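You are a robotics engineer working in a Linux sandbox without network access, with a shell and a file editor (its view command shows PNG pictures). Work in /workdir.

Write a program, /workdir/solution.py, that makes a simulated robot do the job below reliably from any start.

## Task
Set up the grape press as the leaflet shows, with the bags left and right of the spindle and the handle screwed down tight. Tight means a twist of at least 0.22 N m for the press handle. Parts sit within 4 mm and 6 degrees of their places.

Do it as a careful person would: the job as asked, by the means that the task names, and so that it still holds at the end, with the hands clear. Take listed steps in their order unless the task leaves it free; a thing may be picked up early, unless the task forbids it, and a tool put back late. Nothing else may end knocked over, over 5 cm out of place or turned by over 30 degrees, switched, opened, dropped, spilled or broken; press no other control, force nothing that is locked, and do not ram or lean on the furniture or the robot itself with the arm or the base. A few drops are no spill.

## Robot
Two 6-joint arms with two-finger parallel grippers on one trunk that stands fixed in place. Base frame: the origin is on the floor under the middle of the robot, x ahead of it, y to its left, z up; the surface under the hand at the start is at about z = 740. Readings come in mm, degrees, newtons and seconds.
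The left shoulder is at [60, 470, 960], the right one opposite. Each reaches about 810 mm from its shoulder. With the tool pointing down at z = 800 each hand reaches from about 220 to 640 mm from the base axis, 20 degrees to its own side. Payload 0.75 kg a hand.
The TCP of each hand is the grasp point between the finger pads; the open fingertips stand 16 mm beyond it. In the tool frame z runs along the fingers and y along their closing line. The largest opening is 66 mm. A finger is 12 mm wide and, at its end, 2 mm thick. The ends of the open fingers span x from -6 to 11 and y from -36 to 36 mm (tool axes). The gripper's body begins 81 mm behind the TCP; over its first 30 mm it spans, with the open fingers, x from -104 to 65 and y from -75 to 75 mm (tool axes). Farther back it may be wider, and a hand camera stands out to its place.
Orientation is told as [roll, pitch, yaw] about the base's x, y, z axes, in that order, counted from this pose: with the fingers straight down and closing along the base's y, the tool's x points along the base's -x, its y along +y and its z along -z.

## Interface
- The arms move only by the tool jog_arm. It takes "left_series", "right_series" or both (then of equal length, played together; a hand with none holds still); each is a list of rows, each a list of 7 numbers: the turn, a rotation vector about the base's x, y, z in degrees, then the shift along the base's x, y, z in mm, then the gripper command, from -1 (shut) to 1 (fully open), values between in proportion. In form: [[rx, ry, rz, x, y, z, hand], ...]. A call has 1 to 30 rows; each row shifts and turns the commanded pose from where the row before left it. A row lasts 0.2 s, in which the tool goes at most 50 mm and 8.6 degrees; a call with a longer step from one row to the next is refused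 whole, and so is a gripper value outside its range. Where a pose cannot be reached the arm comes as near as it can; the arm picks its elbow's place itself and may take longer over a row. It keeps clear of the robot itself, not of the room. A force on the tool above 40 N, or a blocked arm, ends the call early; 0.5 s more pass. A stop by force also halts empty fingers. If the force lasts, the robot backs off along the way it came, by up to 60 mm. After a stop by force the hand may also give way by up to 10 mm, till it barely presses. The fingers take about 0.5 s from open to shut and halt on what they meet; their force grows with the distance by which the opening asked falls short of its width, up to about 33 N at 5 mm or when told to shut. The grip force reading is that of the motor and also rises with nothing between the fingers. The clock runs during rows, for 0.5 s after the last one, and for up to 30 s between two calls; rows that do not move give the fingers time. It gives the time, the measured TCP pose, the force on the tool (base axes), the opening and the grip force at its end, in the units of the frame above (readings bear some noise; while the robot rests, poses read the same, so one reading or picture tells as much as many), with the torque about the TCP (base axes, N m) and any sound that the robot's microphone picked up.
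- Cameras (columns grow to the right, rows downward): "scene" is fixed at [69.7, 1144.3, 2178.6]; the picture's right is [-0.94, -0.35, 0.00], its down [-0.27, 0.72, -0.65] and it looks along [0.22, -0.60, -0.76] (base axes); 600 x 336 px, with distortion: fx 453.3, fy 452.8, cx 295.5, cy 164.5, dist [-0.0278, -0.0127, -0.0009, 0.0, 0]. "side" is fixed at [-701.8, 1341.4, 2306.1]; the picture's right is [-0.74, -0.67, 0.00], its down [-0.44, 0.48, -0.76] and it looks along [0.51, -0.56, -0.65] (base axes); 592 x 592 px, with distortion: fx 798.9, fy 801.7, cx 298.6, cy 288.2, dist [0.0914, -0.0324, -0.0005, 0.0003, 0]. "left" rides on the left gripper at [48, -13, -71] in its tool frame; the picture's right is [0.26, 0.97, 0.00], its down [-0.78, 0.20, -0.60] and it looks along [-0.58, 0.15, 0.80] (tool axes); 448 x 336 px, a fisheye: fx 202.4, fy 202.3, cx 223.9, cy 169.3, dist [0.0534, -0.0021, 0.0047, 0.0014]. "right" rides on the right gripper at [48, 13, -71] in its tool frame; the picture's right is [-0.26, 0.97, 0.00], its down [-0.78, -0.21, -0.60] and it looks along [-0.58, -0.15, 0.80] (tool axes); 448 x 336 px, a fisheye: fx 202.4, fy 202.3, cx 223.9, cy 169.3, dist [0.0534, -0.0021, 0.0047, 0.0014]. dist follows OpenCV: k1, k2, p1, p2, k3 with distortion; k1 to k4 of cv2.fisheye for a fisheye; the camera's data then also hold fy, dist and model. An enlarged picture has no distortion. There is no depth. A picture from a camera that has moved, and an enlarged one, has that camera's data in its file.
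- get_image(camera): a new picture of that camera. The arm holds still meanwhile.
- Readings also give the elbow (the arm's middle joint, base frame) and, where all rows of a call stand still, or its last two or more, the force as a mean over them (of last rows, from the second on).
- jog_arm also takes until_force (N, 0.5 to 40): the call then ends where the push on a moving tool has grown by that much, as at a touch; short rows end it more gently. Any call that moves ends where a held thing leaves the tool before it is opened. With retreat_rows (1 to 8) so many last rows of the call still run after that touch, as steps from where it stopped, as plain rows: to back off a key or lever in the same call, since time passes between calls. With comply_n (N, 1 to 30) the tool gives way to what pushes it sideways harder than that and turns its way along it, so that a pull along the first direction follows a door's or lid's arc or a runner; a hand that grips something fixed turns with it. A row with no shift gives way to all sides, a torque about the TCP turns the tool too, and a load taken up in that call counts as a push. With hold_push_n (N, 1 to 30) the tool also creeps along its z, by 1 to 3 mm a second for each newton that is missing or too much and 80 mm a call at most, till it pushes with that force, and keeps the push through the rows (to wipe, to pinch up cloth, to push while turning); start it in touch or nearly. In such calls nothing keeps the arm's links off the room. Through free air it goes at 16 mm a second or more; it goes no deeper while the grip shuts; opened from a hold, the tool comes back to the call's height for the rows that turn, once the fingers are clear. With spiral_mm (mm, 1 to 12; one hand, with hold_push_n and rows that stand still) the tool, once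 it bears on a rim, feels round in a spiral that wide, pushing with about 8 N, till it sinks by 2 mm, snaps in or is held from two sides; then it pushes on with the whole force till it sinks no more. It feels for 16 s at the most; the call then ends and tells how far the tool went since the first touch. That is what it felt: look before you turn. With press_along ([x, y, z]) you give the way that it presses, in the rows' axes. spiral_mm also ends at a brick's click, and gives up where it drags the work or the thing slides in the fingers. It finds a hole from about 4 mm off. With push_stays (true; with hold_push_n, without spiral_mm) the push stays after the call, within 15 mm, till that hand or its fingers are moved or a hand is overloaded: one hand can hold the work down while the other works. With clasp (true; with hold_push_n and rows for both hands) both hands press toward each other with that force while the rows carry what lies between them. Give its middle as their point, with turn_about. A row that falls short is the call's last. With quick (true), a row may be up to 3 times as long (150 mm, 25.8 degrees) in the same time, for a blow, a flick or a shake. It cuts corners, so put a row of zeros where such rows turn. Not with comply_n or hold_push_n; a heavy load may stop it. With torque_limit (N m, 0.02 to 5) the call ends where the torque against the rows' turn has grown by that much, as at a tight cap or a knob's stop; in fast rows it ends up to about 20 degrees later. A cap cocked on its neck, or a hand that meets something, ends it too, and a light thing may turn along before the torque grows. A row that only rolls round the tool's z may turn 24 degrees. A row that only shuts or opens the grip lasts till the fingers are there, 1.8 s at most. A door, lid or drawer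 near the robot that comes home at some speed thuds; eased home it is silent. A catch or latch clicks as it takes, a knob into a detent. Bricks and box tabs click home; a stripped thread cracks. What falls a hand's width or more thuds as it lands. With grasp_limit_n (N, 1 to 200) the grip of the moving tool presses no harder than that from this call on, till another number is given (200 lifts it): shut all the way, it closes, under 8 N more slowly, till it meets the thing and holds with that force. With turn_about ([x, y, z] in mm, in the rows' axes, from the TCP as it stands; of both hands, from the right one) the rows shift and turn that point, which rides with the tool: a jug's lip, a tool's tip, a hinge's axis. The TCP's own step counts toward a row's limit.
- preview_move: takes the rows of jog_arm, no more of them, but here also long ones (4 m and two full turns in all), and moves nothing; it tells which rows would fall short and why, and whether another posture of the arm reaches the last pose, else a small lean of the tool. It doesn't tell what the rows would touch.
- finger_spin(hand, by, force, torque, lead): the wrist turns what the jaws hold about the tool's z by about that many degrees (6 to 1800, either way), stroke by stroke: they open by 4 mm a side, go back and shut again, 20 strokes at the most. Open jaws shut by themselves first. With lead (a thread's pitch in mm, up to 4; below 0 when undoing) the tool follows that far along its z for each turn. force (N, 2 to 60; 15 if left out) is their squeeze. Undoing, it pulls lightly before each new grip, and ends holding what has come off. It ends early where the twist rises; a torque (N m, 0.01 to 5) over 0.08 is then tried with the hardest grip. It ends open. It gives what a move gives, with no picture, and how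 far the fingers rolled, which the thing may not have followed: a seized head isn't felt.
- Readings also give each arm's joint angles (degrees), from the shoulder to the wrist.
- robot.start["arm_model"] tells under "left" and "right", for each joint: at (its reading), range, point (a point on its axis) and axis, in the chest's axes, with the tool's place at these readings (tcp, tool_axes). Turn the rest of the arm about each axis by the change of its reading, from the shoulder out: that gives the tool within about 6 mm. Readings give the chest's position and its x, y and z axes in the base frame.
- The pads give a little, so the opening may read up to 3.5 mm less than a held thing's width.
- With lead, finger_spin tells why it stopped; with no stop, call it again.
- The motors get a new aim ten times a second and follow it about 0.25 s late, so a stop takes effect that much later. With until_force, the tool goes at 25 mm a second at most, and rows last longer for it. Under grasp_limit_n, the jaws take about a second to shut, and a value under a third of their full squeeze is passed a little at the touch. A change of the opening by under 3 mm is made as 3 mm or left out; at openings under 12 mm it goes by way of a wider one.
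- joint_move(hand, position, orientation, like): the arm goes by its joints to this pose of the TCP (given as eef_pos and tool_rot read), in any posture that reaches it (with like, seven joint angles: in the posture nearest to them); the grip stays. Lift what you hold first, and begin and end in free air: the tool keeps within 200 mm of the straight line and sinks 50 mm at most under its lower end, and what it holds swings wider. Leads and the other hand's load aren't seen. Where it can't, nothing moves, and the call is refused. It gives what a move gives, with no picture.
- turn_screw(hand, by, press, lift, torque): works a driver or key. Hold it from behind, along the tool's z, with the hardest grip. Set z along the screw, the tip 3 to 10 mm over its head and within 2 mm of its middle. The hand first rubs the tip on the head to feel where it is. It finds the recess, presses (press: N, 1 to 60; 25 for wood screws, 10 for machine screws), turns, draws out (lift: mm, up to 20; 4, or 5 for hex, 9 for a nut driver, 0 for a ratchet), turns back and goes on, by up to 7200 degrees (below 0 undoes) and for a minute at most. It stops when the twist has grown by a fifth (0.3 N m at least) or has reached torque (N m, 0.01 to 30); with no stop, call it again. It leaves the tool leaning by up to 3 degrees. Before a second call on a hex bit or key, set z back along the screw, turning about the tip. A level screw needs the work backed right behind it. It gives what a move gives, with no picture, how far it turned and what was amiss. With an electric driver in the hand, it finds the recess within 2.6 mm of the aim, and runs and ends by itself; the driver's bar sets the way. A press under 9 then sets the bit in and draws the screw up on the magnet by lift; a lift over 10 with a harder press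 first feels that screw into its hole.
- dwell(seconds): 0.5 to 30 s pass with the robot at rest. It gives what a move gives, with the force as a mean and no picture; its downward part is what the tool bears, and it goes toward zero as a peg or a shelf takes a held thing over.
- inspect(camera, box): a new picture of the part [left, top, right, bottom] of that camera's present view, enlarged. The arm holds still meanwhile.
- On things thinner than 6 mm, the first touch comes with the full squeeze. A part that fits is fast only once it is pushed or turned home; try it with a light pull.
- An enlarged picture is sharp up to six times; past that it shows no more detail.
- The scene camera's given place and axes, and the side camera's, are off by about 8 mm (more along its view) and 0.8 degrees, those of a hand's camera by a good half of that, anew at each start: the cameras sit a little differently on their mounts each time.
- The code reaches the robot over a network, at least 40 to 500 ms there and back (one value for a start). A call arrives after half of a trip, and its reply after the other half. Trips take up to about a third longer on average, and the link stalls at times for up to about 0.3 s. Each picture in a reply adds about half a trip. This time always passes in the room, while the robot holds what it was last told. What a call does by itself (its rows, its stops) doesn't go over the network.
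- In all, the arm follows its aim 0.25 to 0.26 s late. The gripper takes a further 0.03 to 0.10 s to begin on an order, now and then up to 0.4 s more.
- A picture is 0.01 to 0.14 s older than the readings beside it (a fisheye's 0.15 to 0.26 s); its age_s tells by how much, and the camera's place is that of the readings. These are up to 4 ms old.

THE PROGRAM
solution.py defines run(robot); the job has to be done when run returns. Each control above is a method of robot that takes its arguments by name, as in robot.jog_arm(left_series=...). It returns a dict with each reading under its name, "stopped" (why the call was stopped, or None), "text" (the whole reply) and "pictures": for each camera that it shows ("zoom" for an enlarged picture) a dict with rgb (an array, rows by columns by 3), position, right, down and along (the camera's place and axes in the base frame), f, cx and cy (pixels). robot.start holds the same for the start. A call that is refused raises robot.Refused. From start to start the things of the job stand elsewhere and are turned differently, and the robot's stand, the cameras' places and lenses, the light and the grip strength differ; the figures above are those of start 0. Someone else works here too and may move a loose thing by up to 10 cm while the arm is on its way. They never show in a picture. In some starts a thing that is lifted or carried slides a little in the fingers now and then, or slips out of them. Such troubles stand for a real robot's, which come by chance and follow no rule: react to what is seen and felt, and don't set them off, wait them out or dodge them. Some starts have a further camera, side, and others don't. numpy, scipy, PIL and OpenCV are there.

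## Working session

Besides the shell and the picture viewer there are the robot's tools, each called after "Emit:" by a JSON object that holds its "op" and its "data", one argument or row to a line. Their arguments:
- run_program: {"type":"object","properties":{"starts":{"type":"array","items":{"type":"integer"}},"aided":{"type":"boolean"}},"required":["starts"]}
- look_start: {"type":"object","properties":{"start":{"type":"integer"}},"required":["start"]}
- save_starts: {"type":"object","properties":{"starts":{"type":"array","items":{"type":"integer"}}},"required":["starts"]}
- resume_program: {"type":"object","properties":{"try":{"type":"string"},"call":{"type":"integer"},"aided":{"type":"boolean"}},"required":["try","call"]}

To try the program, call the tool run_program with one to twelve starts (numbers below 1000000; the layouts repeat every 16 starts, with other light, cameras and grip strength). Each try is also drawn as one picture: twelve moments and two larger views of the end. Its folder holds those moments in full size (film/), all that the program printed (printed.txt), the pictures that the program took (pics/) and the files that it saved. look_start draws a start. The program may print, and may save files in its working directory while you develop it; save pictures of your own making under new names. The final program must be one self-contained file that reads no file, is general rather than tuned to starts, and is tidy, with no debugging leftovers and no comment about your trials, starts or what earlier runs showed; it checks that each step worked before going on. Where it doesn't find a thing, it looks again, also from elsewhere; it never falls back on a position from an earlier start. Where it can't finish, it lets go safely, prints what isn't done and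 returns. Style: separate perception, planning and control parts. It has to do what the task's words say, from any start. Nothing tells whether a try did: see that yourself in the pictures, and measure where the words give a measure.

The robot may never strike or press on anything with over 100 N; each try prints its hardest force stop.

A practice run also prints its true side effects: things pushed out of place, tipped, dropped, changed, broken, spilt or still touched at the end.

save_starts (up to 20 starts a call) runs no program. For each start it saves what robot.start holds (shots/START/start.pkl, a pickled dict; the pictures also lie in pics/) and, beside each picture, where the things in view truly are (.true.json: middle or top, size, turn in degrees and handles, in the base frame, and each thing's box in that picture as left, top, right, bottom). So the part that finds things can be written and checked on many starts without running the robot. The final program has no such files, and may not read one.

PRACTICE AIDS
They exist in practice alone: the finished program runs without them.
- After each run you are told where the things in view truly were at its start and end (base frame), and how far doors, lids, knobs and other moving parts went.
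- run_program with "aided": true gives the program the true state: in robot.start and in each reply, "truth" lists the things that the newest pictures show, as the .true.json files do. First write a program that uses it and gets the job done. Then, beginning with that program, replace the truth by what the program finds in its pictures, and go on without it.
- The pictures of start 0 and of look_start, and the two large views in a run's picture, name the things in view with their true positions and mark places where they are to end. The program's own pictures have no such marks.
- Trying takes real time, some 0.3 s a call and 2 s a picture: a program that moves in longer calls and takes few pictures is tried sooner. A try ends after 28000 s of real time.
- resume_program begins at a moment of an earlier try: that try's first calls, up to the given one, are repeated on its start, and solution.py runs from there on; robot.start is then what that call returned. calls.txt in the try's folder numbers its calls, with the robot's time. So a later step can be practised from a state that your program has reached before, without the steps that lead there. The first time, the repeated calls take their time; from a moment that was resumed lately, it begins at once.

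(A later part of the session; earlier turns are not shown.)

```bash
cd /workdir; cat src/50_planning.py
```

```text
# ======================================================================================
# Planning
# ======================================================================================

class Relief:
    """Height map of the things on the table, widened by a safety margin."""
    CELL, ORIGIN, SIZE = 1.5, np.array([100.0, -900.0]), (640, 1200)

    def __init__(self, things):
        self.heights = np.full(self.SIZE, TABLE_Z, np.float32)
        bodies = [apply(pose, solid.corners) for thing in things for solid, pose in thing.solids()]
        for corners in sorted(bodies, key=lambda corners: corners[:, 2].max()):
            cells = (corners[:, :2] - self.ORIGIN)[:, ::-1] / self.CELL
            outline = cv2.convexHull(np.round(16 * cells).astype(np.int32))
            cv2.fillConvexPoly(self.heights, outline, float(corners[:, 2].max()), shift=4)
        self.widened = {0: self.heights}

    def depth(self, points, margin):
        """How far the deepest point of each set lies under the surface (negative: above it)."""
        cells = int(round(margin / self.CELL))
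        if cells not in self.widened:
            disc = cv2.getStructuringElement(cv2.MORPH_ELLIPSE, (2 * cells + 1,) * 2)
            self.widened[cells] = cv2.dilate(self.heights, disc)
        index = np.clip((points[..., :2] - self.ORIGIN) / self.CELL + 0.5, 0, np.subtract(self.SIZE, 1)).astype(int)
        return (self.widened[cells][index[..., 0], index[..., 1]] - points[..., 2]).max(-1)


class Space:
    """Where one arm, with what it holds, can go among the things and beside the other arm."""

    def __init__(self, model, things, other_balls, opening, load=None):
        self.model, self.hand, self.other_balls = model, model.hand, other_balls
        self.relief, self.rng = Relief(things), np.random.default_rng(0)
        self.seen_relief = Relief([thing for thing in things if len(thing.kind.edges)])
        shape = GRIPPER[self.hand]
        self.points, self.load_balls = shape.points(opening)[shape.sparse], np.empty((0, 4))
        if load:
            self.points = np.vstack([self.points, apply(load.pose, load.kind.points)])
            self.load_balls = np.append(load.middle(), load.kind.radius)[None]

    def apart(self, joints):
        """Gap to the other arm."""
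        centres, radii = arm_balls(self.hand, joints, self.load_balls)
        other_centres, other_radii = self.other_balls
        gaps = np.linalg.norm(centres[..., None, :] - other_centres, axis=-1) - radii[:, None] - other_radii
        return gaps.min((-1, -2))

    def free(self, joints, margin):
        frames = arm_frames(self.hand, joints)
        return ((self.relief.depth(apply(frames[-1], self.points), margin) < -margin)
                & (self.relief.depth(apply(frames[2], FOREARM_POINTS), margin) < -margin)
                & (self.apart(joints) > margin))

    def connects(self, start, goal, margin):
        steps = int(np.abs(goal - start).max() * 12 / margin) + 2
        return all(self.free(np.linspace(start, goal, count), margin).all() for count in (6, steps))

    def climb(self, joints, margin, slant=0.0):
        """Postures up from the given one until the hand is in free air, or None.

        With a slant the higher ones draw back toward the robot, which gets the hand away from the leaflet.
        """
        pose, rungs = tool_pose(self.hand, joints), [joints]
        least_room = min(-5, self.model.room(joints) - 3)
        for height in np.arange(10, 330, 10):
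            if self.free(rungs[-1], margin):
                return rungs
            back = slant * max(0, height - 70)
            rungs.append(solve_joints(self.hand, shift(x=-back, z=height) @ pose, min(JOINT_LOW[2], joints[2])))
            if self.model.room(rungs[-1]) < least_room or np.abs(rungs[-1] - rungs[-2]).max() > 25:
                break
            if self.apart(rungs[-1]) < min(10, self.apart(joints) - 3):
                break
            if back and self.seen_relief.depth(apply(tool_pose(self.hand, rungs[-1]), self.points), 9) > -9:
                break
        return None if slant else self.climb(joints, margin, slant=0.8)

    def crossings(self, start, goal, margin):
        """Free paths between two free postures, as lists of corners, short ones first."""
        if self.connects(start, goal, margin):
            yield [start, goal]
        weights = np.array([3, 3, 2.5, 1, 1, 0.6])
        for corners, scatter in ((1, 18), (1, 40), (2, 25), (2, 45)):
            along = np.sort(self.rng.uniform(0, 1, (400, corners, 1)), axis=1)
            vias = start + along * (goal - start) + self.rng.normal(size=(400, corners, 6)) * scatter / weights ** 0.5
            vias = np.clip(vias, JOINT_LOW + 5, JOINT_HIGH - 5)
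            paths = [[start, *via, goal] for via in vias[self.free(vias, margin + 10).all(1)]]
            paths.sort(key=lambda path: np.linalg.norm(np.diff(path, axis=0) * weights, axis=1).sum())
            for path in paths[:60]:
                if all(self.connects(a, b, margin) for a, b in zip(path, path[1:])):
                    yield path
                    break

    def routes(self, start, goal):
        """Routes, best first. Each is the way up, the way across and the way down, as lists of postures."""
        for margin in (24, 12):
            up, down = self.climb(start, margin), self.climb(goal, margin)
            for across in self.crossings(up[-1], down[-1], margin) if up and down else ():
                yield up, across, down[::-1]


def look_postures(model, target, distances, elevations=range(15, 90, 10)):
    """Postures whose camera has the target in the part of its picture that the fingers leave free."""
    sight = unit(np.array([-0.24, -CAMERA_ON_TOOL[model.hand][1] / 200, 1.0]))
    to_tool = screw(np.r_[np.degrees(np.cross(sight, UP)), 0, 0, 0]) @ shift(*-CAMERA_ON_TOOL[model.hand])
    azimuth, elevation, roll = (grid.ravel() for grid in np.meshgrid(range(0, 360, 12), elevations, range(0, 360, 20)))
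    aims = shift(*target) @ turn(2, azimuth) @ turn(1, -90 - elevation) @ turn(2, roll)
    joints = solve_joints(model.hand, np.vstack([aims @ shift(z=-distance) @ to_tool for distance in distances]))
    return joints[model.room(joints) > 7]


def spread_postures(postures, count):
    """So many of the postures, as unlike each other as can be, in an order that keeps the way short."""
    if len(postures) <= count:
        return postures
    scaled = postures / np.maximum(postures.std(0), 1)
    chosen = [int(np.argmin(np.linalg.norm(scaled - scaled.mean(0), axis=1)))]
    while len(chosen) < count:
        chosen.append(int(np.linalg.norm(scaled[:, None] - scaled[chosen], axis=2).min(1).argmax()))
    tour = [chosen.pop(0)]
    while chosen:
        tour.append(chosen.pop(int(np.abs(postures[chosen] - postures[tour[-1]]).max(1).argmin())))
    return postures[tour]


class Option:
    """One hand with one grasp at one pose of a part.

    Drop is how far above that pose the hand has to let go, and gap how much wider than the part the fingers open.
    """

    def __init__(self, hand, grasp, part_pose, cost, drop, gap):
        self.hand, self.grasp, self.part_pose, self.cost, self.drop, self.gap = hand, grasp, part_pose, cost, drop, gap

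    def tool(self):
        return self.part_pose @ self.grasp.pose


def posture_cost(model, joints):
    """Grows toward the ends of the joints' ranges, most toward the stretched elbow, and where things went wrong."""
    stretch = np.maximum(0, 1 - (joints[..., 2] - JOINT_LOW[2]) / 35)
    awkward = sum(np.exp(-(np.linalg.norm(joints - posture, axis=-1) / 25) ** 2) for posture in model.awkward)
    return np.maximum(0, 1 - model.room(joints) / 20) ** 2 + stretch ** 2 + awkward


def hand_options(model, grasps, poses, relief, gaps, most_drop, lift):
    """For each grasp the best of the part's poses at which this hand can use it, or None.

    The fingers need room between two gaps. The hand has to make the shift lift, and to go roughly up from there.
    """
    hand, poses = model.hand, np.array(poses)
    tools = poses[None] @ np.array([grasp.pose for grasp in grasps])[:, None]
    joints, highest, lifted = (solve_joints(hand, move @ tools) for move in (np.eye(4), shift(z=most_drop), lift))
    raised = solve_joints(hand, shift(z=max(120 - lift[2, 3], 40)) @ lift @ tools, JOINT_LOW[2])
    room, most_room = model.room(joints), model.room(highest)
    usable = (np.maximum(room, most_room) >= 0) & (model.room(lifted) >= 0) & (model.room(raised) >= -3)
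    usable &= np.abs(raised - joints).max(-1) < 75
    least_drops = most_drop * np.clip(-room / np.maximum(most_room - room, 1e-6), 0, 1)
    postures = np.maximum(posture_cost(model, joints), posture_cost(model, lifted))
    postures += 0.15 * angle_between(poses[:, :3, 2], UP)
    result = []
    for index, grasp in enumerate(grasps):
        best, points = None, GRIPPER[hand].swept(*np.minimum(np.add(grasp.width, gaps), MAX_OPENING))
        for which in sorted(np.flatnonzero(usable[index]), key=postures[index].__getitem__):
            cost = grasp.cost + postures[index, which]
            if best and cost >= best.cost:
                break
            placed = apply(tools[index, which], points)
            drop = max(least_drops[index, which], relief.depth(placed, 1.5) + 0.5)
            if drop > most_drop:
                continue
            if relief.depth(apply(arm_frames(hand, joints[index, which])[2], FOREARM_POINTS), 15) > -10:
                continue
            crowding = sum(np.clip(relief.depth(placed[points[:, 2] < -10], margin) + margin - drop, 0, 12)
                           for margin in (3, 6))
            cost += 0.08 * drop + 0.05 * crowding
            if not best or cost < best.cost:
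                best = Option(hand, grasp, poses[which], cost, drop, gaps[1])
        result.append(best)
    return result


class Situation:
    """The arms' models and the things that stand round a part."""

    def __init__(self, models, kind, others):
        self.models, self.kind, self.others = models, kind, others
        self.relief = Relief(others)

    def alike(self, poses):
        return [pose @ twist for pose in poses for twist in self.kind.turns]

    def picks(self, pose, leans=(0,), gap=None):
        """Options to take the part up; one that is taken askew is tipped by the grip."""
        pivot = shift(z=self.kind.height - 15)
        poses = self.alike([pose @ pivot @ turn(1, lean) @ inverse(pivot) for lean in leans])
        relief, gaps = Relief(self.others + [Thing(self.kind, pose)]), [gap or self.kind.pick_gap] * 2
        return [option for model in self.models.values()
                for option in hand_options(model, self.kind.grasps, poses, relief, gaps, 0, shift(z=35))]

    def drop_offs(self, place, grasps=None, hands=HANDS):
        """Options to set the part down."""
        kind = self.kind
        height = max(self.relief.depth(apply(place.detour @ place.pose, kind.points), 4), place.mouth) + 10
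        lift = place.detour @ shift(z=height)
        most_drop, gaps = kind.most_drop if place.mouth else 3, (-2, kind.release_gap)
        return [option for hand in hands for option in hand_options(
            self.models[hand], grasps or kind.grasps, self.alike(place.poses), self.relief, gaps, most_drop, lift)]


class Carry:
    """One hand takes a thing up with one option and sets it down at a place with another."""

    def __init__(self, thing, place, pick, drop_off):
        self.thing, self.place, self.pick, self.drop_off = thing, place, pick, drop_off
        self.cost = pick.cost + drop_off.cost


def carries(thing, place, picks, drop_offs):
    return [Carry(thing, place, pick, drop_off) for pick, drop_off in zip(picks, drop_offs) if pick and drop_off]


def cheapest(choices):
    return min(choices, key=lambda choice: choice.cost, default=None)


def table_rests(kind, base, things, count=14):
    """Free places on the table, well spread, those near the robot's middle first."""
    relief, yaws = Relief(things), turn(2, np.arange(0, 360 / kind.symmetry, 30))
    spots = [shift(x, y, TABLE_Z) for x in base[0, 3] + np.arange(kind.radius - 240, 150, 20) for y in range(-520, 521, 20)]
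    spots.sort(key=lambda spot: np.hypot(spot[0, 3] - 250, spot[1, 3]))
    chosen, rests = [], []
    for spot in spots:
        if len(chosen) < count and all(np.linalg.norm(spot - other) > 55 for other in chosen):
            free = relief.depth(apply(spot @ yaws, kind.points), 15) < 1
            if free.mean() > 0.3:
                chosen.append(spot)
                rests += [Place(kind, spot @ yaw) for yaw in yaws[free]]
    return rests


def plan_carry(models, things, candidates, place, rests):
    """The next carry that gets one of the candidates to the place, by way of a rest if that is safer."""
    kind, now = place.kind, Situation(models, place.kind, things)
    without = {thing: Situation(models, kind, [other for other in things if other is not thing]) for thing in candidates}
    for leans in dict.fromkeys([(0,), kind.leans]):
        picks = {thing: without[thing].picks(thing.pose, leans) for thing in candidates}
        best = cheapest(carry for thing in candidates
                        for carry in carries(thing, place, picks[thing], without[thing].drop_offs(place)))
        least, drop_offs = best.cost if best else np.inf, now.drop_offs(place)
        for rest in rests() if least > 2.2 and any(map(any, picks.values())) else ():
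            second = cheapest(carries(None, place, now.picks(rest.pose), drop_offs))
            if second and second.cost + 1 < least:
                down = now.drop_offs(rest)
                first = cheapest(carry for thing in candidates for carry in carries(thing, rest, picks[thing], down))
                if first and first.cost + second.cost + 1 < least:
                    best, least = first, first.cost + second.cost + 1
        if best:
            return best
    return None


def plan_drop_off(arm, things, places):
    """The best of the places for what an arm holds, as it holds it, and how to set it down there; or None."""
    now = Situation({arm.hand: arm.model}, arm.load.kind, things)
    grasp = Grasp(inverse(arm.load.pose), arm.opening + 2)
    choices = [(place, *now.drop_offs(place, [grasp], [arm.hand])) for place in places]
    return min((choice for choice in choices if choice[1]), key=lambda choice: choice[1].cost, default=None)


def plan_twist(models, handle, others):
    """A grasp on the handle's hub and the angle by which it can be turned clockwise."""
    def smooth(option, angle):
        path = solve_joints(option.hand, option.part_pose @ turn(2, -np.linspace(0, angle, 15)) @ option.grasp.pose)
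        return np.abs(np.diff(path, axis=0)).max() < 15 and models[option.hand].room(path).min() > 0

    relief, choices = Relief(others), []
    for model, twist, angle in itertools.product(models.values(), HANDLE.turns, (12, 30, 50, 70)):
        stages = [hand_options(model, HANDLE.grasps, [handle.pose @ twist @ turn(2, -share * angle)], relief,
                               (0, HANDLE.pick_gap), 0, shift(z=25)) for share in (0, 0.5, 1)]
        choices += [(max(option.cost for option in options) + 40 / angle, options[0], angle)
                    for options in zip(*stages) if all(options) and smooth(options[0], angle)]
    return min(choices, key=lambda choice: choice[0], default=(0, None, 0))[1:]


class Crank:
    """Half turns of the handle, with one of its bars between the fingers of the nearer hand.

    A sweep is that bar's clockwise angle round the spindle, counted from the direction of the shoulder.
    """
    RADIUS, FIRST, LAST = 46.0, -105.0, 100.0
    FORK, OPENING = np.array([1.5, 0.0, 3.0]), 25.0  # where the bar lies in the tool frame, and the gap for it

    def __init__(self, models, base):
        self.axis = base[:3, 3]
        self.hand = min(HANDS, key=lambda hand: np.linalg.norm(SHOULDER[hand] - self.axis))
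        self.near = heading(SHOULDER[self.hand] - self.axis)
        for self.tilt in range(10, 50, 2):
            poses = [self.tool(sweep, self.axis[2] + SPINDLE_TIP, back) for sweep in (self.FIRST, self.LAST) for back in (0, 45)]
            if models[self.hand].room(solve_joints(self.hand, np.array(poses))).min() > 12:
                break

    def tool(self, sweep, level, back=0.0):
        """The tool's pose at a sweep when the handle's underside is at a level, drawn back along the fingers."""
        bar = polar(1.0, self.near - sweep)
        along = polar(-np.sin(np.radians(self.tilt)), self.near, -np.cos(np.radians(self.tilt)))
        closing = unit(np.cross(along, bar))
        pose = shift(*self.axis[:2] + self.RADIUS * bar[:2], level + BAR_HEIGHT)
        pose[:3, :3] = np.c_[np.cross(closing, along), closing, along]
        return pose @ shift(*-self.FORK) @ shift(z=-back)

    def sweep(self, tool):
        return wrap(self.near - heading(apply(tool, self.FORK) - self.axis))

    def handle_sweep(self, handle):
        """The sweep of the bar that is to be pushed next."""
        return (self.near - heading(handle[:3, 0]) - self.FIRST) % 180 + self.FIRST

    def onward(self, sweep):
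        return polar(1.0, self.near - sweep - 90)


class MouthSearch:
    """Where a mouth is likely to be, given the spots at which a part has landed on its rim."""

    def __init__(self):
        self.spots = np.dstack(np.mgrid[-4:4.1:0.25, -4:4.1:0.25])
        radius = np.linalg.norm(self.spots, axis=-1)
        self.belief = np.exp(-0.5 * (radius / 0.7) ** 2) + 0.04 * np.exp(-0.5 * (radius / 2) ** 2)

    def missed_at(self, spot):
        self.belief *= 1 - 0.75 / (1 + (np.abs(self.spots - spot).max(-1) / 0.9) ** 4)

    def best_spot(self):
        return self.spots.reshape(-1, 2)[cv2.GaussianBlur(self.belief, (0, 0), 3).argmax()]
```

```bash
cd /workdir; cat src/60_control.py; 
```

```text
# ======================================================================================
# Control
# ======================================================================================

LOG = []  # DEV
CHECKPOINT = lambda name, thing: None  # DEV
class Trouble(Exception):
    """A step did not go as planned."""


class GiveUp(Exception):
    """The job cannot be finished."""


class Blocked(Trouble):
    """A hand does not get to where it was sent."""


def reported_tool(reply, hand):
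    pose = shift(*reply[hand + "_eef_pos"])
    pose[:3, :3] = Rotation.from_euler("xyz", reply[hand + "_tool_rot"], degrees=True).as_matrix()
    return pose @ TOOL_DOWN


def reported_camera(picture):
    pose = shift(*picture["position"])
    axes = np.array([picture["right"], picture["down"], picture["along"]]).T
    pose[:3, :3] = Rotation.from_matrix(axes).as_matrix()
    return pose


class Arm:
    """One arm with its gripper and camera. Poses and joint angles are true ones, not readings."""
    # The soft joints come to rest off their aim: by their weight, and by friction against the last motion.
    DROOP, DROOP_PER_LOAD = np.array([0, -0.33, 0, 0, 0, 0]), np.array([0, 0.16, 0.19, 0.2, 0, 0])
    LAG, LAG_PER_LOAD = np.array([0.07, 0.28, 0.35, 0.15, 0.17, 0.08]), np.array([0, 0.055, 0, 0, 0, 0])
    DEAD_BAND = np.array([0.06, 0.3, 0.25, 0.15, 0.15, 0.2])
    GIVE = 0.19  # degrees per N m

    def __init__(self, robot, hand):
        self.robot, self.hand, self.lens = robot, hand, robot.start["pictures"][hand]
        self.model = ArmModel(hand, inverse(reported_tool(robot.start, hand)) @ reported_camera(self.lens))
        self.take_readings(robot.start)
        self.grip, self.trim, self.direction = 1.0, np.zeros(6), np.zeros(6)
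        self.aim = self.resting_aim()  # the commanded pose, from which the robot counts its rows
        self.synchronised = False  # whether the robot is known to have the same aim
        self.load, self.held_width = None, 0.0  # the Thing in the hand, with its pose in the tool frame

    def take_readings(self, reply):
        """Joint readings, made finer by the reported tool pose."""
        coarse, back = np.delete(reply[self.hand + "_joint angles"], 2), inverse(reported_tool(reply, self.hand))

        def residuals(joints):
            miss = back @ tool_pose(self.hand, joints)
            return np.r_[(joints - coarse) / 0.04, miss[:3, 3] / 0.1, rotation_vector(miss) / 0.07]

        self.readings = robust_fit(residuals, coarse, 0, 1, iterations=1)
        self.opening, self.force, self.moment = (reply[f"{self.hand}_{name}"] for name in ("grip_width", "force", "moment"))

    def joints(self):
        return self.model.true_joints(self.readings)

    def pose(self):
        return tool_pose(self.hand, self.joints())

    def load_pose(self):
        return self.pose() @ self.load.pose

    def solids(self):
        return arm_solids(self.hand, self.joints(), self.opening)

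    def balls(self, joints=None):
        load = [np.append(self.load.middle(), self.load.kind.radius)] if self.load else np.empty((0, 4))
        return arm_balls(self.hand, self.joints() if joints is None else joints, load)

    def allowance(self, joints):
        """By how much the soft joints have to be aimed off, to come to rest at a posture."""
        torques = gravity_torques(self.hand, joints)
        return self.direction * (self.LAG + self.LAG_PER_LOAD * np.abs(torques)) - self.DROOP - self.DROOP_PER_LOAD * torques

    def resting_aim(self):
        """The aim at which the arm would rest in free air as it does now."""
        return tool_pose(self.hand, self.readings + self.allowance(self.joints()))

    def astray(self):
        """How far the arm is from where its aim should put it, in millimetres; a degree counts as six."""
        step = step_between(self.resting_aim(), self.aim)
        return max(np.linalg.norm(step[3:]), 6 * np.linalg.norm(step[:3]))

    def rows_for(self, aims):
        """The aims, with more in between where a step is too long for a row."""
        return [pose for a, b in zip([self.aim, *aims], aims) for pose in poses_toward(a, b, 49, 8.4)]

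    def series(self, aims):
        """The rows that take the commanded pose through the aims."""
        rows = [[*step_between(a, b).tolist(), self.grip] for a, b in zip([self.aim, *aims], aims)]
        return {self.hand + "_series": rows}

    def in_reach(self, aims):
        """Ask the robot whether it can take the tool through the aims."""
        stride = (len(aims) + 29) // 30
        try:
            text = self.robot.preview_move(**self.series(aims[(len(aims) - 1) % stride::stride]))["text"]
            if "every row is in reach" not in text: print('   PREVIEW', self.hand, len(aims), text[:200], solve_joints(self.hand, aims[-1]).round())  # DEV
            return "every row is in reach" in text
        except self.robot.Refused:
            return False

    def play(self, aims):
        """Take the commanded pose through the aims, with one row for each where the step is short enough."""
        path = self.rows_for(aims)
        for first in range(0, len(path), 30):
            part = path[first:first + 30]
            reply = self.robot.jog_arm(**self.series(part))
            self.take_readings(reply)
            self.aim = reported_tool(reply, self.hand) if reply["stopped"] else part[-1]
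            if reply["stopped"]:
                raise Trouble(f"the {self.hand} arm {reply['stopped']}")
            if self.astray() > 50:
                self.aim = self.resting_aim()
                raise Trouble(f"the {self.hand} arm does not follow its aim")

    def wait(self, seconds):
        self.take_readings(self.robot.dwell(seconds=seconds))

    def regain_aim(self, rise):
        """Rise clear of what the hand may touch. If it is far from where it should be, reckon its aim anew."""
        self.trim, self.synchronised = np.zeros(6), False
        postures = [solve_joints(self.hand, shift(z=height) @ self.pose(), min(JOINT_LOW[2], self.joints()[2]))
                    for height in np.linspace(0, rise, 6)[1:]]
        aims = self.aims_through(postures) if rise else [self.aim]
        self.take_readings(self.robot.jog_arm(**self.series(self.rows_for(aims))))
        self.aim = aims[-1]
        print('   regain', self.hand, rise, 'astray', round(self.astray(), 1))  # DEV
        if self.astray() > 25:
            self.aim = self.resting_aim()

    def synchronise(self):
        """In free air, give the robot the aim as an absolute pose."""
        angles = Rotation.from_matrix((self.aim @ TOOL_DOWN)[:3, :3]).as_euler("xyz", degrees=True)
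        before = self.pose()  # DEV
        try:
            reply = self.robot.joint_move(hand=self.hand, position=self.aim[:3, 3].tolist(), orientation=angles.tolist(),
                                          like=np.insert(self.readings, 2, 0).tolist())
        except self.robot.Refused:
            print('   SYNC refused', self.hand)  # DEV
            return
        self.take_readings(reply)
        self.synchronised = not reply["stopped"]
        print('   sync', self.hand, step_between(before, self.pose()).round(1))  # DEV

    def aims_through(self, postures, extra=0.0, still_shoulder=False):
        """One aim for each posture, such that the soft joints end up there, and the last one once more."""
        if np.abs(np.diff([self.joints(), *postures], axis=0)).max() > 45:
            raise Trouble(f"the {self.hand} wrist would have to swing round")
        aims, last = [], self.joints()
        shoulder = solve_joints(self.hand, self.aim)[1]
        for joints in postures:
            moving = np.abs(joints - last) > self.DEAD_BAND
            self.direction = np.where(moving, np.sign(joints - last), self.direction)
            last = np.where(moving, joints, last)
            aim = self.model.readings(joints) + self.allowance(joints) + self.trim + extra
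            aim[1:3] = shoulder if still_shoulder else min(aim[1], JOINT_HIGH[1] + 0.9), max(aim[2], 15.0)
            aims.append(tool_pose(self.hand, aim))
        return aims + aims[-1:]

    def paced(self, corners, pace):
        """Postures along the corners, about pace mm apart, with gentle ends."""
        corners = np.array(corners)
        legs = np.diff(corners, axis=0)
        travel = np.linalg.norm(np.diff(tool_pose(self.hand, corners)[:, :3, 3], axis=0), axis=1)
        marks = np.r_[0, np.cumsum(np.maximum(travel, 7 * np.abs(legs).max(1)) + 1e-6)]
        share = np.linspace(0, 1, int(1.3 * marks[-1] / pace) + 2)[1:]
        share = 0.4 * share + 0.3 * (1 - np.cos(np.pi * share))
        return [np.array([np.interp(s * marks[-1], marks, column) for column in corners.T]) for s in share]

    def follow(self, route):
        """Travel along a route, unless the robot says that it cannot. Tells whether it did."""
        up, across, down = route
        postures = self.paced(up, 18) if len(up) > 1 else []
        for leg in zip(across, across[1:]):
            postures += self.paced(leg, 40)
        postures += self.paced(down, 18) if len(down) > 1 else []
        self.trim *= 0.5
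        aims = self.aims_through(postures)
        possible = self.in_reach(aims)
        if possible:
            self.play(aims)
        return possible

    def without_shoulder(self, pose, point):
        """A posture that takes a point of the tool to its aim by the less sticky joints alone, or None."""
        def residuals(others):
            tool = tool_pose(self.hand, np.insert(others, 1, now[1]))
            return np.r_[(apply(tool, point) - apply(pose, point)) / 0.25, rotation_vector(tool @ inverse(pose))]

        now, exact = self.joints(), solve_joints(self.hand, pose)
        others = robust_fit(residuals, np.delete(exact, 1), 0, 1, iterations=2)
        good = abs(exact[1] - now[1]) < 1.2 and np.linalg.norm(residuals(others)) < 0.8 and others[1] > JOINT_LOW[2] - 4
        return np.insert(others, 1, now[1]) if good else None

    def glide(self, pose, point=PAD, pace=8.0, push=0.0, toward=-UP):
        """Go straight to a pose nearby, pressing the point on with so many newtons. Returns the joints' shortfall."""
        start = self.pose()
        step = step_between(start, pose)  # DEV
        postures = solve_joints(self.hand, np.array(poses_toward(start, pose, pace, pace / 4)), JOINT_LOW[2] - 4)
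        fine = self.without_shoulder(pose, point)
        if fine is not None:
            postures = np.linspace(self.joints(), fine, len(postures) + 1)[1:]
        pressing = joint_torques(self.hand, arm_frames(self.hand, postures[-1]), [(5, push, apply(pose, point))], toward)
        self.play(self.aims_through(postures, self.GIVE * pressing, fine is not None))
        LOG.append(dict(hand=self.hand, fine=fine is not None, want=postures[-1], got=self.joints(), start=solve_joints(self.hand, start), readings=self.readings, aim=solve_joints(self.hand, self.aim), trim=self.trim.copy(), direction=self.direction.copy(), push=push, n=self.robot.n, miss=self.miss(pose, point), step=step, force=self.force, moment=self.moment, load=self.load and self.load.kind.name))  # DEV
        return (postures[-1] - self.joints()) * [1, fine is None, 1, 1, 1, 1]

    def miss(self, pose, point):
        """How far a point of the tool frame is from where the pose would put it."""
        return apply(self.pose(), point) - apply(pose, point)

    def settle(self, pose, point, tolerance, rise_tolerance=3.0, tries=4):
        """Glide and trim until a point of the tool frame is within the tolerances, sideways and in height."""
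        for attempt in range(tries + 3):
            shortfall, miss = self.glide(pose, point), self.miss(pose, point)
            size, aside = np.linalg.norm(miss), np.hypot(*miss[:2])
            if abs(miss[2]) > 5: print('      far', attempt, miss.round(1), shortfall.round(2), self.direction, self.trim.round(2), self.force)  # DEV
            if miss[2] > rise_tolerance and self.force[2] > 16:
                break
            self.trim = np.clip(self.trim + (min(0.7, 5 / size) if size > 2.5 else 0.4) * shortfall, -2, 2)
            if aside < tolerance + 0.08 * attempt and abs(miss[2]) < rise_tolerance:
                return
            if attempt + 1 >= tries and aside < tolerance + 4 and abs(miss[2]) < rise_tolerance + 3:
                return
        self.trim = np.zeros(6)
        self.rise(1)
        raise Blocked(f"the {self.hand} hand is held up by something")

    def hold_load_at(self, pose, tolerance, rise_tolerance=3.0, tries=4):
        self.settle(pose @ inverse(self.load.pose), self.load.pose[:3, 3], tolerance, rise_tolerance, tries)

    def trace(self, poses):
        """Pass through the poses, one to a row."""
        self.play(self.aims_through(solve_joints(self.hand, np.array(poses), JOINT_LOW[2] - 4)))

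    def rise(self, height):
        self.glide(shift(z=height) @ self.pose())

    def open_to(self, opening):
        self.grip = float(np.clip(2 * opening / MAX_OPENING - 1, -1, 1))
        self.play([self.aim] * 3)

    def blank_view(self, joints=None):
        """What the camera's geometry is at a posture, without taking a picture."""
        return View(self.lens, self.model.camera(self.joints() if joints is None else joints))

    def picture(self, points=None, border=0.1, wait=True):
        """The camera's whole view, or the part of it round the points, enlarged."""
        if wait:
            self.wait(0.5)
        view = self.blank_view()
        if points is None:
            return View(self.robot.get_image(camera=self.hand)["pictures"][self.hand], view.pose)
        pixels = np.clip(view.project(points), 0, view.size)
        middle, half = (pixels.min(0) + pixels.max(0)) / 2, max((0.5 + border) * np.ptp(pixels, axis=0).max(), 35)
        corners = np.r_[np.maximum(middle - half, 0), np.minimum(middle + half, view.size)]
        return View(self.robot.inspect(camera=self.hand, box=[int(c) for c in corners])["pictures"]["zoom"], view.pose)
```

```bash
cd /workdir; cat src/70_workcell.py src/77_winding.py
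```

```text
class Workcell:
    """Both arms and what is known of the table."""

    def __init__(self, robot):
        self.arms = {hand: Arm(robot, hand) for hand in HANDS}
        self.things = [Thing(STAND, shift(z=TABLE_Z)), Thing(UNSEEN, shift(z=TABLE_Z))]
        self.base = None
        self.vacated = []  # the things that were picked up, as they stood

    @property
    def models(self):
        return {hand: arm.model for hand, arm in self.arms.items()}

    def space(self, arm, other_joints=None):
        other = self.arms[OTHER[arm.hand]]
        things = self.things if self.base is None else self.things + [Thing(MOVED, self.base)]
        return Space(arm.model, things, other.balls(other_joints), arm.opening, arm.load)

    def go(self, arm, goal):
        """Go to a posture if there is a way while the other arm stays. Tells whether there was."""
        space = self.space(arm)
        up = not arm.synchronised and space.climb(arm.joints(), 20)
        if up:
            arm.play(arm.aims_through(arm.paced(up, 18) if len(up) > 1 else up))
            arm.synchronise()
        return any(map(arm.follow, itertools.islice(space.routes(arm.joints(), goal), 5)))

    def travel(self, arm, goal, later=()):
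        """Go to a posture; the other arm makes way for it, and for the postures that come later."""
        if self.space(arm).apart(np.array([goal, *later])).min() > 20 and self.go(arm, goal):
            return
        self.park(self.arms[OTHER[arm.hand]])
        if not self.go(arm, goal):
            raise Trouble(f"the {arm.hand} arm finds no free way")

    def park(self, arm):
        if np.abs(arm.joints() - PARKED).max() > 5 and not self.go(arm, PARKED):
            raise Trouble(f"the {arm.hand} arm finds no free way back")

    def recover(self):
        """After trouble, note a load that has gone, get the hands clear and make sure of their aims."""
        for arm in self.arms.values():
            arm.wait(1.0)
            if arm.load and arm.opening < arm.held_width - 6:
                fallen = Thing(arm.load.kind, upright(arm.load_pose(), TABLE_Z))
                arm.load, fallen.lost = None, True
                self.things.append(fallen)
            if not arm.load and arm.grip == -1:
                arm.open_to(arm.opening + 12)
            arm.regain_aim(0 if self.space(arm).free(arm.joints(), 15) else 30)

    def persist(self, step, attempts=3):
        """Do a step, and do it again after trouble."""
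        for attempt in range(attempts):
            try:
                if attempt:
                    self.recover()
                return step()
            except Trouble as trouble:
                reason = str(trouble)
                print(f"Trouble: {reason}.")
        raise GiveUp(reason)

    def screens(self, but=()):
        """All solids that may hide something."""
        owners = [thing for thing in self.things if len(thing.kind.edges) or thing.kind is STAND] + list(self.arms.values())
        solids = [solid for owner in owners if owner not in but for solid in owner.solids()]
        for arm in self.arms.values():
            if arm.load and arm.load not in but and arm not in but:
                solids += Thing(arm.load.kind, arm.load_pose()).solids()
        return solids

    def wake(self):
        """Bring both arms from wherever they stand to their own sides."""
        for arm in sorted(self.arms.values(), key=lambda arm: MIRROR[arm.hand] * arm.aim[1, 3]):
            arm.regain_aim(0)
            self.travel(arm, PARKED)

    def free_looks(self, arm, target, distances, margin, elevations=range(15, 90, 10)):
        postures = look_postures(arm.model, target, distances, elevations)
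        postures = postures[np.random.default_rng(0).permutation(len(postures))[:900]]
        return postures[self.space(arm).free(postures, margin)]

    def sight_base(self, arm, rough):
        """Measure the base from where the arm is. While the arm's errors are unknown, find it first."""
        pose, spread = self.base, [0.7, 0.7, 0.7, 4, 4, 4]
        if rough:
            middle = find_base(arm.picture())
            if middle is None:
                return None
            pose, spread = shift(middle[0], middle[1], TABLE_Z), [3.5, 3.5, 4.5, 9, 9, 10]
        view = arm.picture(apply(pose, BASE.solids[0].corners), border=0.12)
        view.screens = self.screens(but=self.loose(BASE))
        fits = [fit_pose(BASE, pose, [view], spread, pose @ shift(z=SOCKET_TOP))]
        while fits[-1].share < 0.7 and len(fits) < 4:
            pose = max(fits, key=lambda fit: fit.share).pose
            fits.append(fit_pose(BASE, pose, [view], [3, 3, 3, 4, 4, 7], pose @ shift(z=SOCKET_TOP)))
        fit = max(fits, key=lambda fit: fit.share)
        return Sighting(arm.hand, arm.readings, view, fit) if fit.share > 0.55 and fit.count > 150 else None

    def learn(self, sightings):
        start = shift(535, 0, TABLE_Z) if self.base is None else self.base
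        models, self.base = calibrate(self.models, start, sightings)
        for hand, arm in self.arms.items():
            arm.model = models[hand]

    def calibrate_arms(self):
        """Look at the base from many postures, to learn where it is and how each arm misreads."""
        sightings = []
        for hand, arm in self.arms.items():
            self.park(self.arms[OTHER[hand]])
            target = np.array([535, -50, TABLE_Z + 50]) if self.base is None else apply(self.base, [0, 0, 50])
            postures = self.free_looks(arm, target, [420], 60, [45, 55, 65])
            for posture in spread_postures(postures, 6):
                if self.go(arm, posture):
                    sightings += filter(None, [self.sight_base(arm, rough=True)])
                if any(sighting.hand == hand for sighting in sightings):
                    break
            else:
                raise Trouble("the base is not to be seen")
            self.learn(sightings)
            self.things[1:] = [Thing(CLUTTER, self.base), Thing(BASE, self.base), Thing(LEAFLET, self.base)]
            postures = self.free_looks(arm, apply(self.base, [0, 0, 50]), [240, 300, 380], 50, range(25, 80, 10))
            for posture in spread_postures(postures, 12):
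                if self.go(arm, posture):
                    sightings += filter(None, [self.sight_base(arm, sum(s.hand == hand for s in sightings) < 4)])
                    self.learn(sightings)
            if sum(sighting.hand == hand for sighting in sightings) < 6:
                raise Trouble(f"the {hand} camera does not see the base well")
            self.park(arm)
        self.things[1:] = [Thing(CLUTTER, self.base), Thing(BASE, self.base), Thing(LEAFLET, self.base)]

    def check_base(self):
        """Look whether the base has been pushed aside; if so, what sits in it has gone along."""
        arm, steps = min(self.arms.values(), key=lambda arm: bool(arm.load)), []
        postures = self.free_looks(arm, apply(self.base, [0, 0, 50]), [300, 380], 40, range(25, 70, 10))
        for posture in spread_postures(postures, 3):
            sighting = self.go(arm, posture) and self.sight_base(arm, rough=False)
            if sighting:
                steps.append(step_between(self.base, arm.blank_view().pose @ sighting.seen @ shift(z=-SOCKET_TOP)))
        self.park(arm)
        _, _, yaw, x, y, _ = np.median(steps, 0) if len(steps) > 1 else np.zeros(6)
        print('   base check', np.round(steps, 1))  # DEV
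        if np.hypot(x, y) > 2 or abs(yaw) > 1.5:
            before, self.base = self.base, shift(x, y) @ self.base @ turn(2, yaw)
            for thing in self.things:
                if thing.kind is BASE or thing.in_place:
                    thing.pose = self.base @ inverse(before) @ thing.pose

    def overlook(self, arm, target, distances, turn_away=0):
        """A wide picture of a place, from as steeply above as the arm can manage."""
        postures = self.free_looks(arm, target, distances, 30, range(35, 95, 10))
        steepness = -unit(target - arm.model.camera(postures)[:, :3, 3])[:, 2]
        order = np.argsort(np.abs(postures - arm.joints()).max(1) / 600 - steepness)
        if not any(self.go(arm, posture) for posture in postures[np.roll(order, -turn_away)[:15:5]]):
            return None
        view = arm.picture()
        view.screens = [solid for any_arm in self.arms.values() for solid in any_arm.solids()]
        return view

    def overlook_table(self, turn_away=0):
        views = []
        for hand, arm in self.arms.items():
            self.park(self.arms[OTHER[hand]])
            for x, y in ((-110, 420), (110, 420), (110, 200), (-110, 200), (-190, 30)):
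                views.append(self.overlook(arm, apply(self.base, [x, -MIRROR[hand] * y, 0]), [340, 400], turn_away))
            self.park(arm)
        return [view for view in views if view]

    def others(self, thing):
        return [other for other in self.things if other is not thing]

    def loose(self, kind):
        return [thing for thing in self.things if thing.kind is kind and not thing.in_place]

    def survey(self):
        """Find all the parts on the table; look again from other postures while any is missing."""
        wanted = {FULL_RACK: 1, BAG: 2, HOOP: 1, BOARD: 1, SPACER: 2, WASHER: 1, HANDLE: 1}
        views, middle = [], self.base[:2, 3]
        for turn_away in (0, 12, 40):
            views += self.overlook_table(turn_away)
            found = [Thing(BASE, self.base)]
            for kind, count in wanted.items():
                screens = [solid for thing in found for solid in thing.solids()]
                fits = spot(kind, [view.behind(screens) for view in views], middle - [310, 650], middle + [290, 650], count)
                found += [Thing(kind, fit.pose) for fit in fits]
            if len(found) == 1 + sum(wanted.values()):
                break
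        else:
            missing = [kind.name for kind, count in wanted.items() if sum(thing.kind is kind for thing in found) < count]
            raise Trouble("not found: " + ", ".join(missing))
        rack = found.pop(1).pose
        self.things = [Thing(STAND, shift(z=TABLE_Z)), Thing(LEAFLET, self.base), Thing(RACK, rack), *found]
        self.things += [Thing(STAVE, rack @ slot) for slot in RACK_SLOTS]

    def find_again(self, thing, guesses):
        """Look for a part at some poses, then round them from several sides, then all over the table.

        Returns the arm that has it in view, if one has.
        """
        screens = self.screens(but=[thing, *self.arms.values()])
        last, views = thing.middle(), []

        def search(middle, reach):
            seen = [view.behind(screens) for view in views]
            fits = [best_fit(thing.kind, pose, seen, [0.4, 0.4, 3, 3, 3, 1], widenings=[1]) for pose in guesses]
            fits = [fit for fit in fits if fit.share > 0.65 and fit.count > 25]
            fits = fits or spot(thing.kind, seen, middle[:2] - reach, middle[:2] + reach)
            if fits:
                log('again', thing.kind.name, max(fits, key=lambda fit: fit.share), thing.pose)  # DEV
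                thing.found_at(max(fits, key=lambda fit: fit.share).pose)
            return bool(fits)

        nearer, farther = sorted(self.arms.values(), key=lambda arm: np.linalg.norm(SHOULDER[arm.hand] - last))
        for arm, turn_away in ((nearer, 0), (nearer, 25), (farther, 0)):
            self.park(self.arms[OTHER[arm.hand]])
            views += filter(None, [self.overlook(arm, last, [280, 350], turn_away)])
            if views and search(last, 180):
                return arm
        self.park(farther)
        views += self.overlook_table()
        if not search(self.base[:3, 3], np.array([310, 650])):
            raise GiveUp(f"the {thing.kind.name} is not to be found standing on the table")
        return None


class Winder:
    """Screws the handle down: half turns with a bar between the fingers, then short turns by the hub."""
    STRIDE, BACK = 7.0, 46.0  # degrees per row, and how far the fingers draw back between strokes
    BY_HUB = 80.0  # degrees before the seat from which on the handle is turned by its hub
    TIGHT = 0.45  # N m as read, which includes up to 0.15 N m of the wrist's friction

    def __init__(self, handler, handle, seat):
        self.handler, self.cell, self.handle, self.seat = handler, handler.cell, handle, seat
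        self.crank = Crank(self.cell.models, self.cell.base)
        self.arm = self.cell.arms[self.crank.hand]

    def screwed(self, angle):
        """The handle's pose after so many more degrees."""
        return shift(z=-THREAD_PITCH * angle / 360) @ self.handle.pose @ turn(2, -angle)

    def angle_left(self):
        """Degrees to go until the handle meets the washer."""
        return 360 * (self.handle.pose[2, 3] - self.seat) / THREAD_PITCH

    def fork(self, sweep, back=0.0):
        level = self.screwed(sweep - self.crank.handle_sweep(self.handle.pose))[2, 3]
        return shift(z=0.25 * back) @ self.crank.tool(sweep, level, 0.85 * back)

    def sweeps(self, start, end):
        return np.linspace(start, end, int(abs(end - start) / self.STRIDE) + 2)[1:]

    def stroke(self, most):
        """Up to half a turn with the fork."""
        arm, crank, start = self.arm, self.crank, self.crank.handle_sweep(self.handle.pose)
        arm.settle(self.fork(start, 25), crank.FORK, 2.0, tries=2)
        arm.glide(self.fork(start), crank.FORK)
        arm.trace([self.fork(sweep) for sweep in self.sweeps(start, min(crank.LAST, start + most + 8))])
        end = crank.sweep(arm.pose())
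        expected = self.screwed(end - 8 - start)
        arm.trace([self.fork(end - 6, back) for back in (0, 0, 10, 22, 34, self.BACK)]
                  + [self.fork(sweep, self.BACK) for sweep in self.sweeps(end - 6, crank.handle_sweep(expected))])
        self.handle.pose = expected
        self.handler.check(self.handle, [arm], [0.7, 0.7, 8, 1, 1, 1.2])
        print('   handle z %.1f sweep %.0f yaw %.0f' % (self.handle.pose[2, 3], crank.handle_sweep(self.handle.pose), heading(self.handle.pose[:, 0])))  # DEV

    def run_down(self):
        """Crank until the handle is just over the washer."""
        arm, crank = self.arm, self.crank
        arm.open_to(crank.OPENING)
        later = [raised(arm, self.fork(sweep)) for sweep in self.sweeps(crank.FIRST, crank.LAST)]
        self.cell.travel(arm, raised(arm, self.fork(crank.handle_sweep(self.handle.pose), self.BACK + 10)), later)
        self.handler.check(self.handle, [arm], [0.7, 0.7, 8, 1, 1, 1.2])
        for _ in range(12):
            if self.angle_left() < self.BY_HUB:
                return
            self.stroke(self.angle_left() - self.BY_HUB / 2)
        raise Trouble("the handle does not go down")

    def twist(self):
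        """Turn the handle a little by its hub, which leaves no side force on the press. Returns the twist it took."""
        option, angle = plan_twist(self.cell.models, self.handle, self.cell.others(self.handle))
        if option is None:
            raise GiveUp("no hand can take hold of the handle's hub")
        print('twist', option.hand, round(angle_between(option.grasp.pose[:3, 2], -UP)), angle, 'call', self.arm.robot.n)  # DEV
        arm, held = self.handler.grip(self.handle, option)
        grasp, turned, twist = inverse(self.handle.pose) @ arm.pose(), 0.0, 0.0
        while turned < angle and twist < self.TIGHT:
            turned = min(angle, turned + (8 if twist < 0.18 else 4))
            arm.trace([self.screwed(turned) @ grasp] * 3)
            twist = arm.moment[2]
            print('    turned %.0f got %.1f' % (turned, -rotation_vector(arm.pose() @ inverse(self.handle.pose @ grasp))[2]), arm.moment, arm.force, arm.miss(self.screwed(turned) @ grasp, PAD).round(1))  # DEV
        turned = -rotation_vector(arm.pose() @ inverse(self.handle.pose @ grasp))[2]
        arm.trace([self.screwed(turned) @ grasp])
        self.handle.pose = self.screwed(turned)
        self.handler.release(arm, self.handle)
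        return twist

    def tighten(self):
        """Returns the twist with which the handle ends."""
        if self.angle_left() > self.BY_HUB:
            self.run_down()
        for _ in range(20):
            twist = self.twist()
            if twist >= self.TIGHT:
                return twist
        raise Trouble("the handle does not get tight")
```

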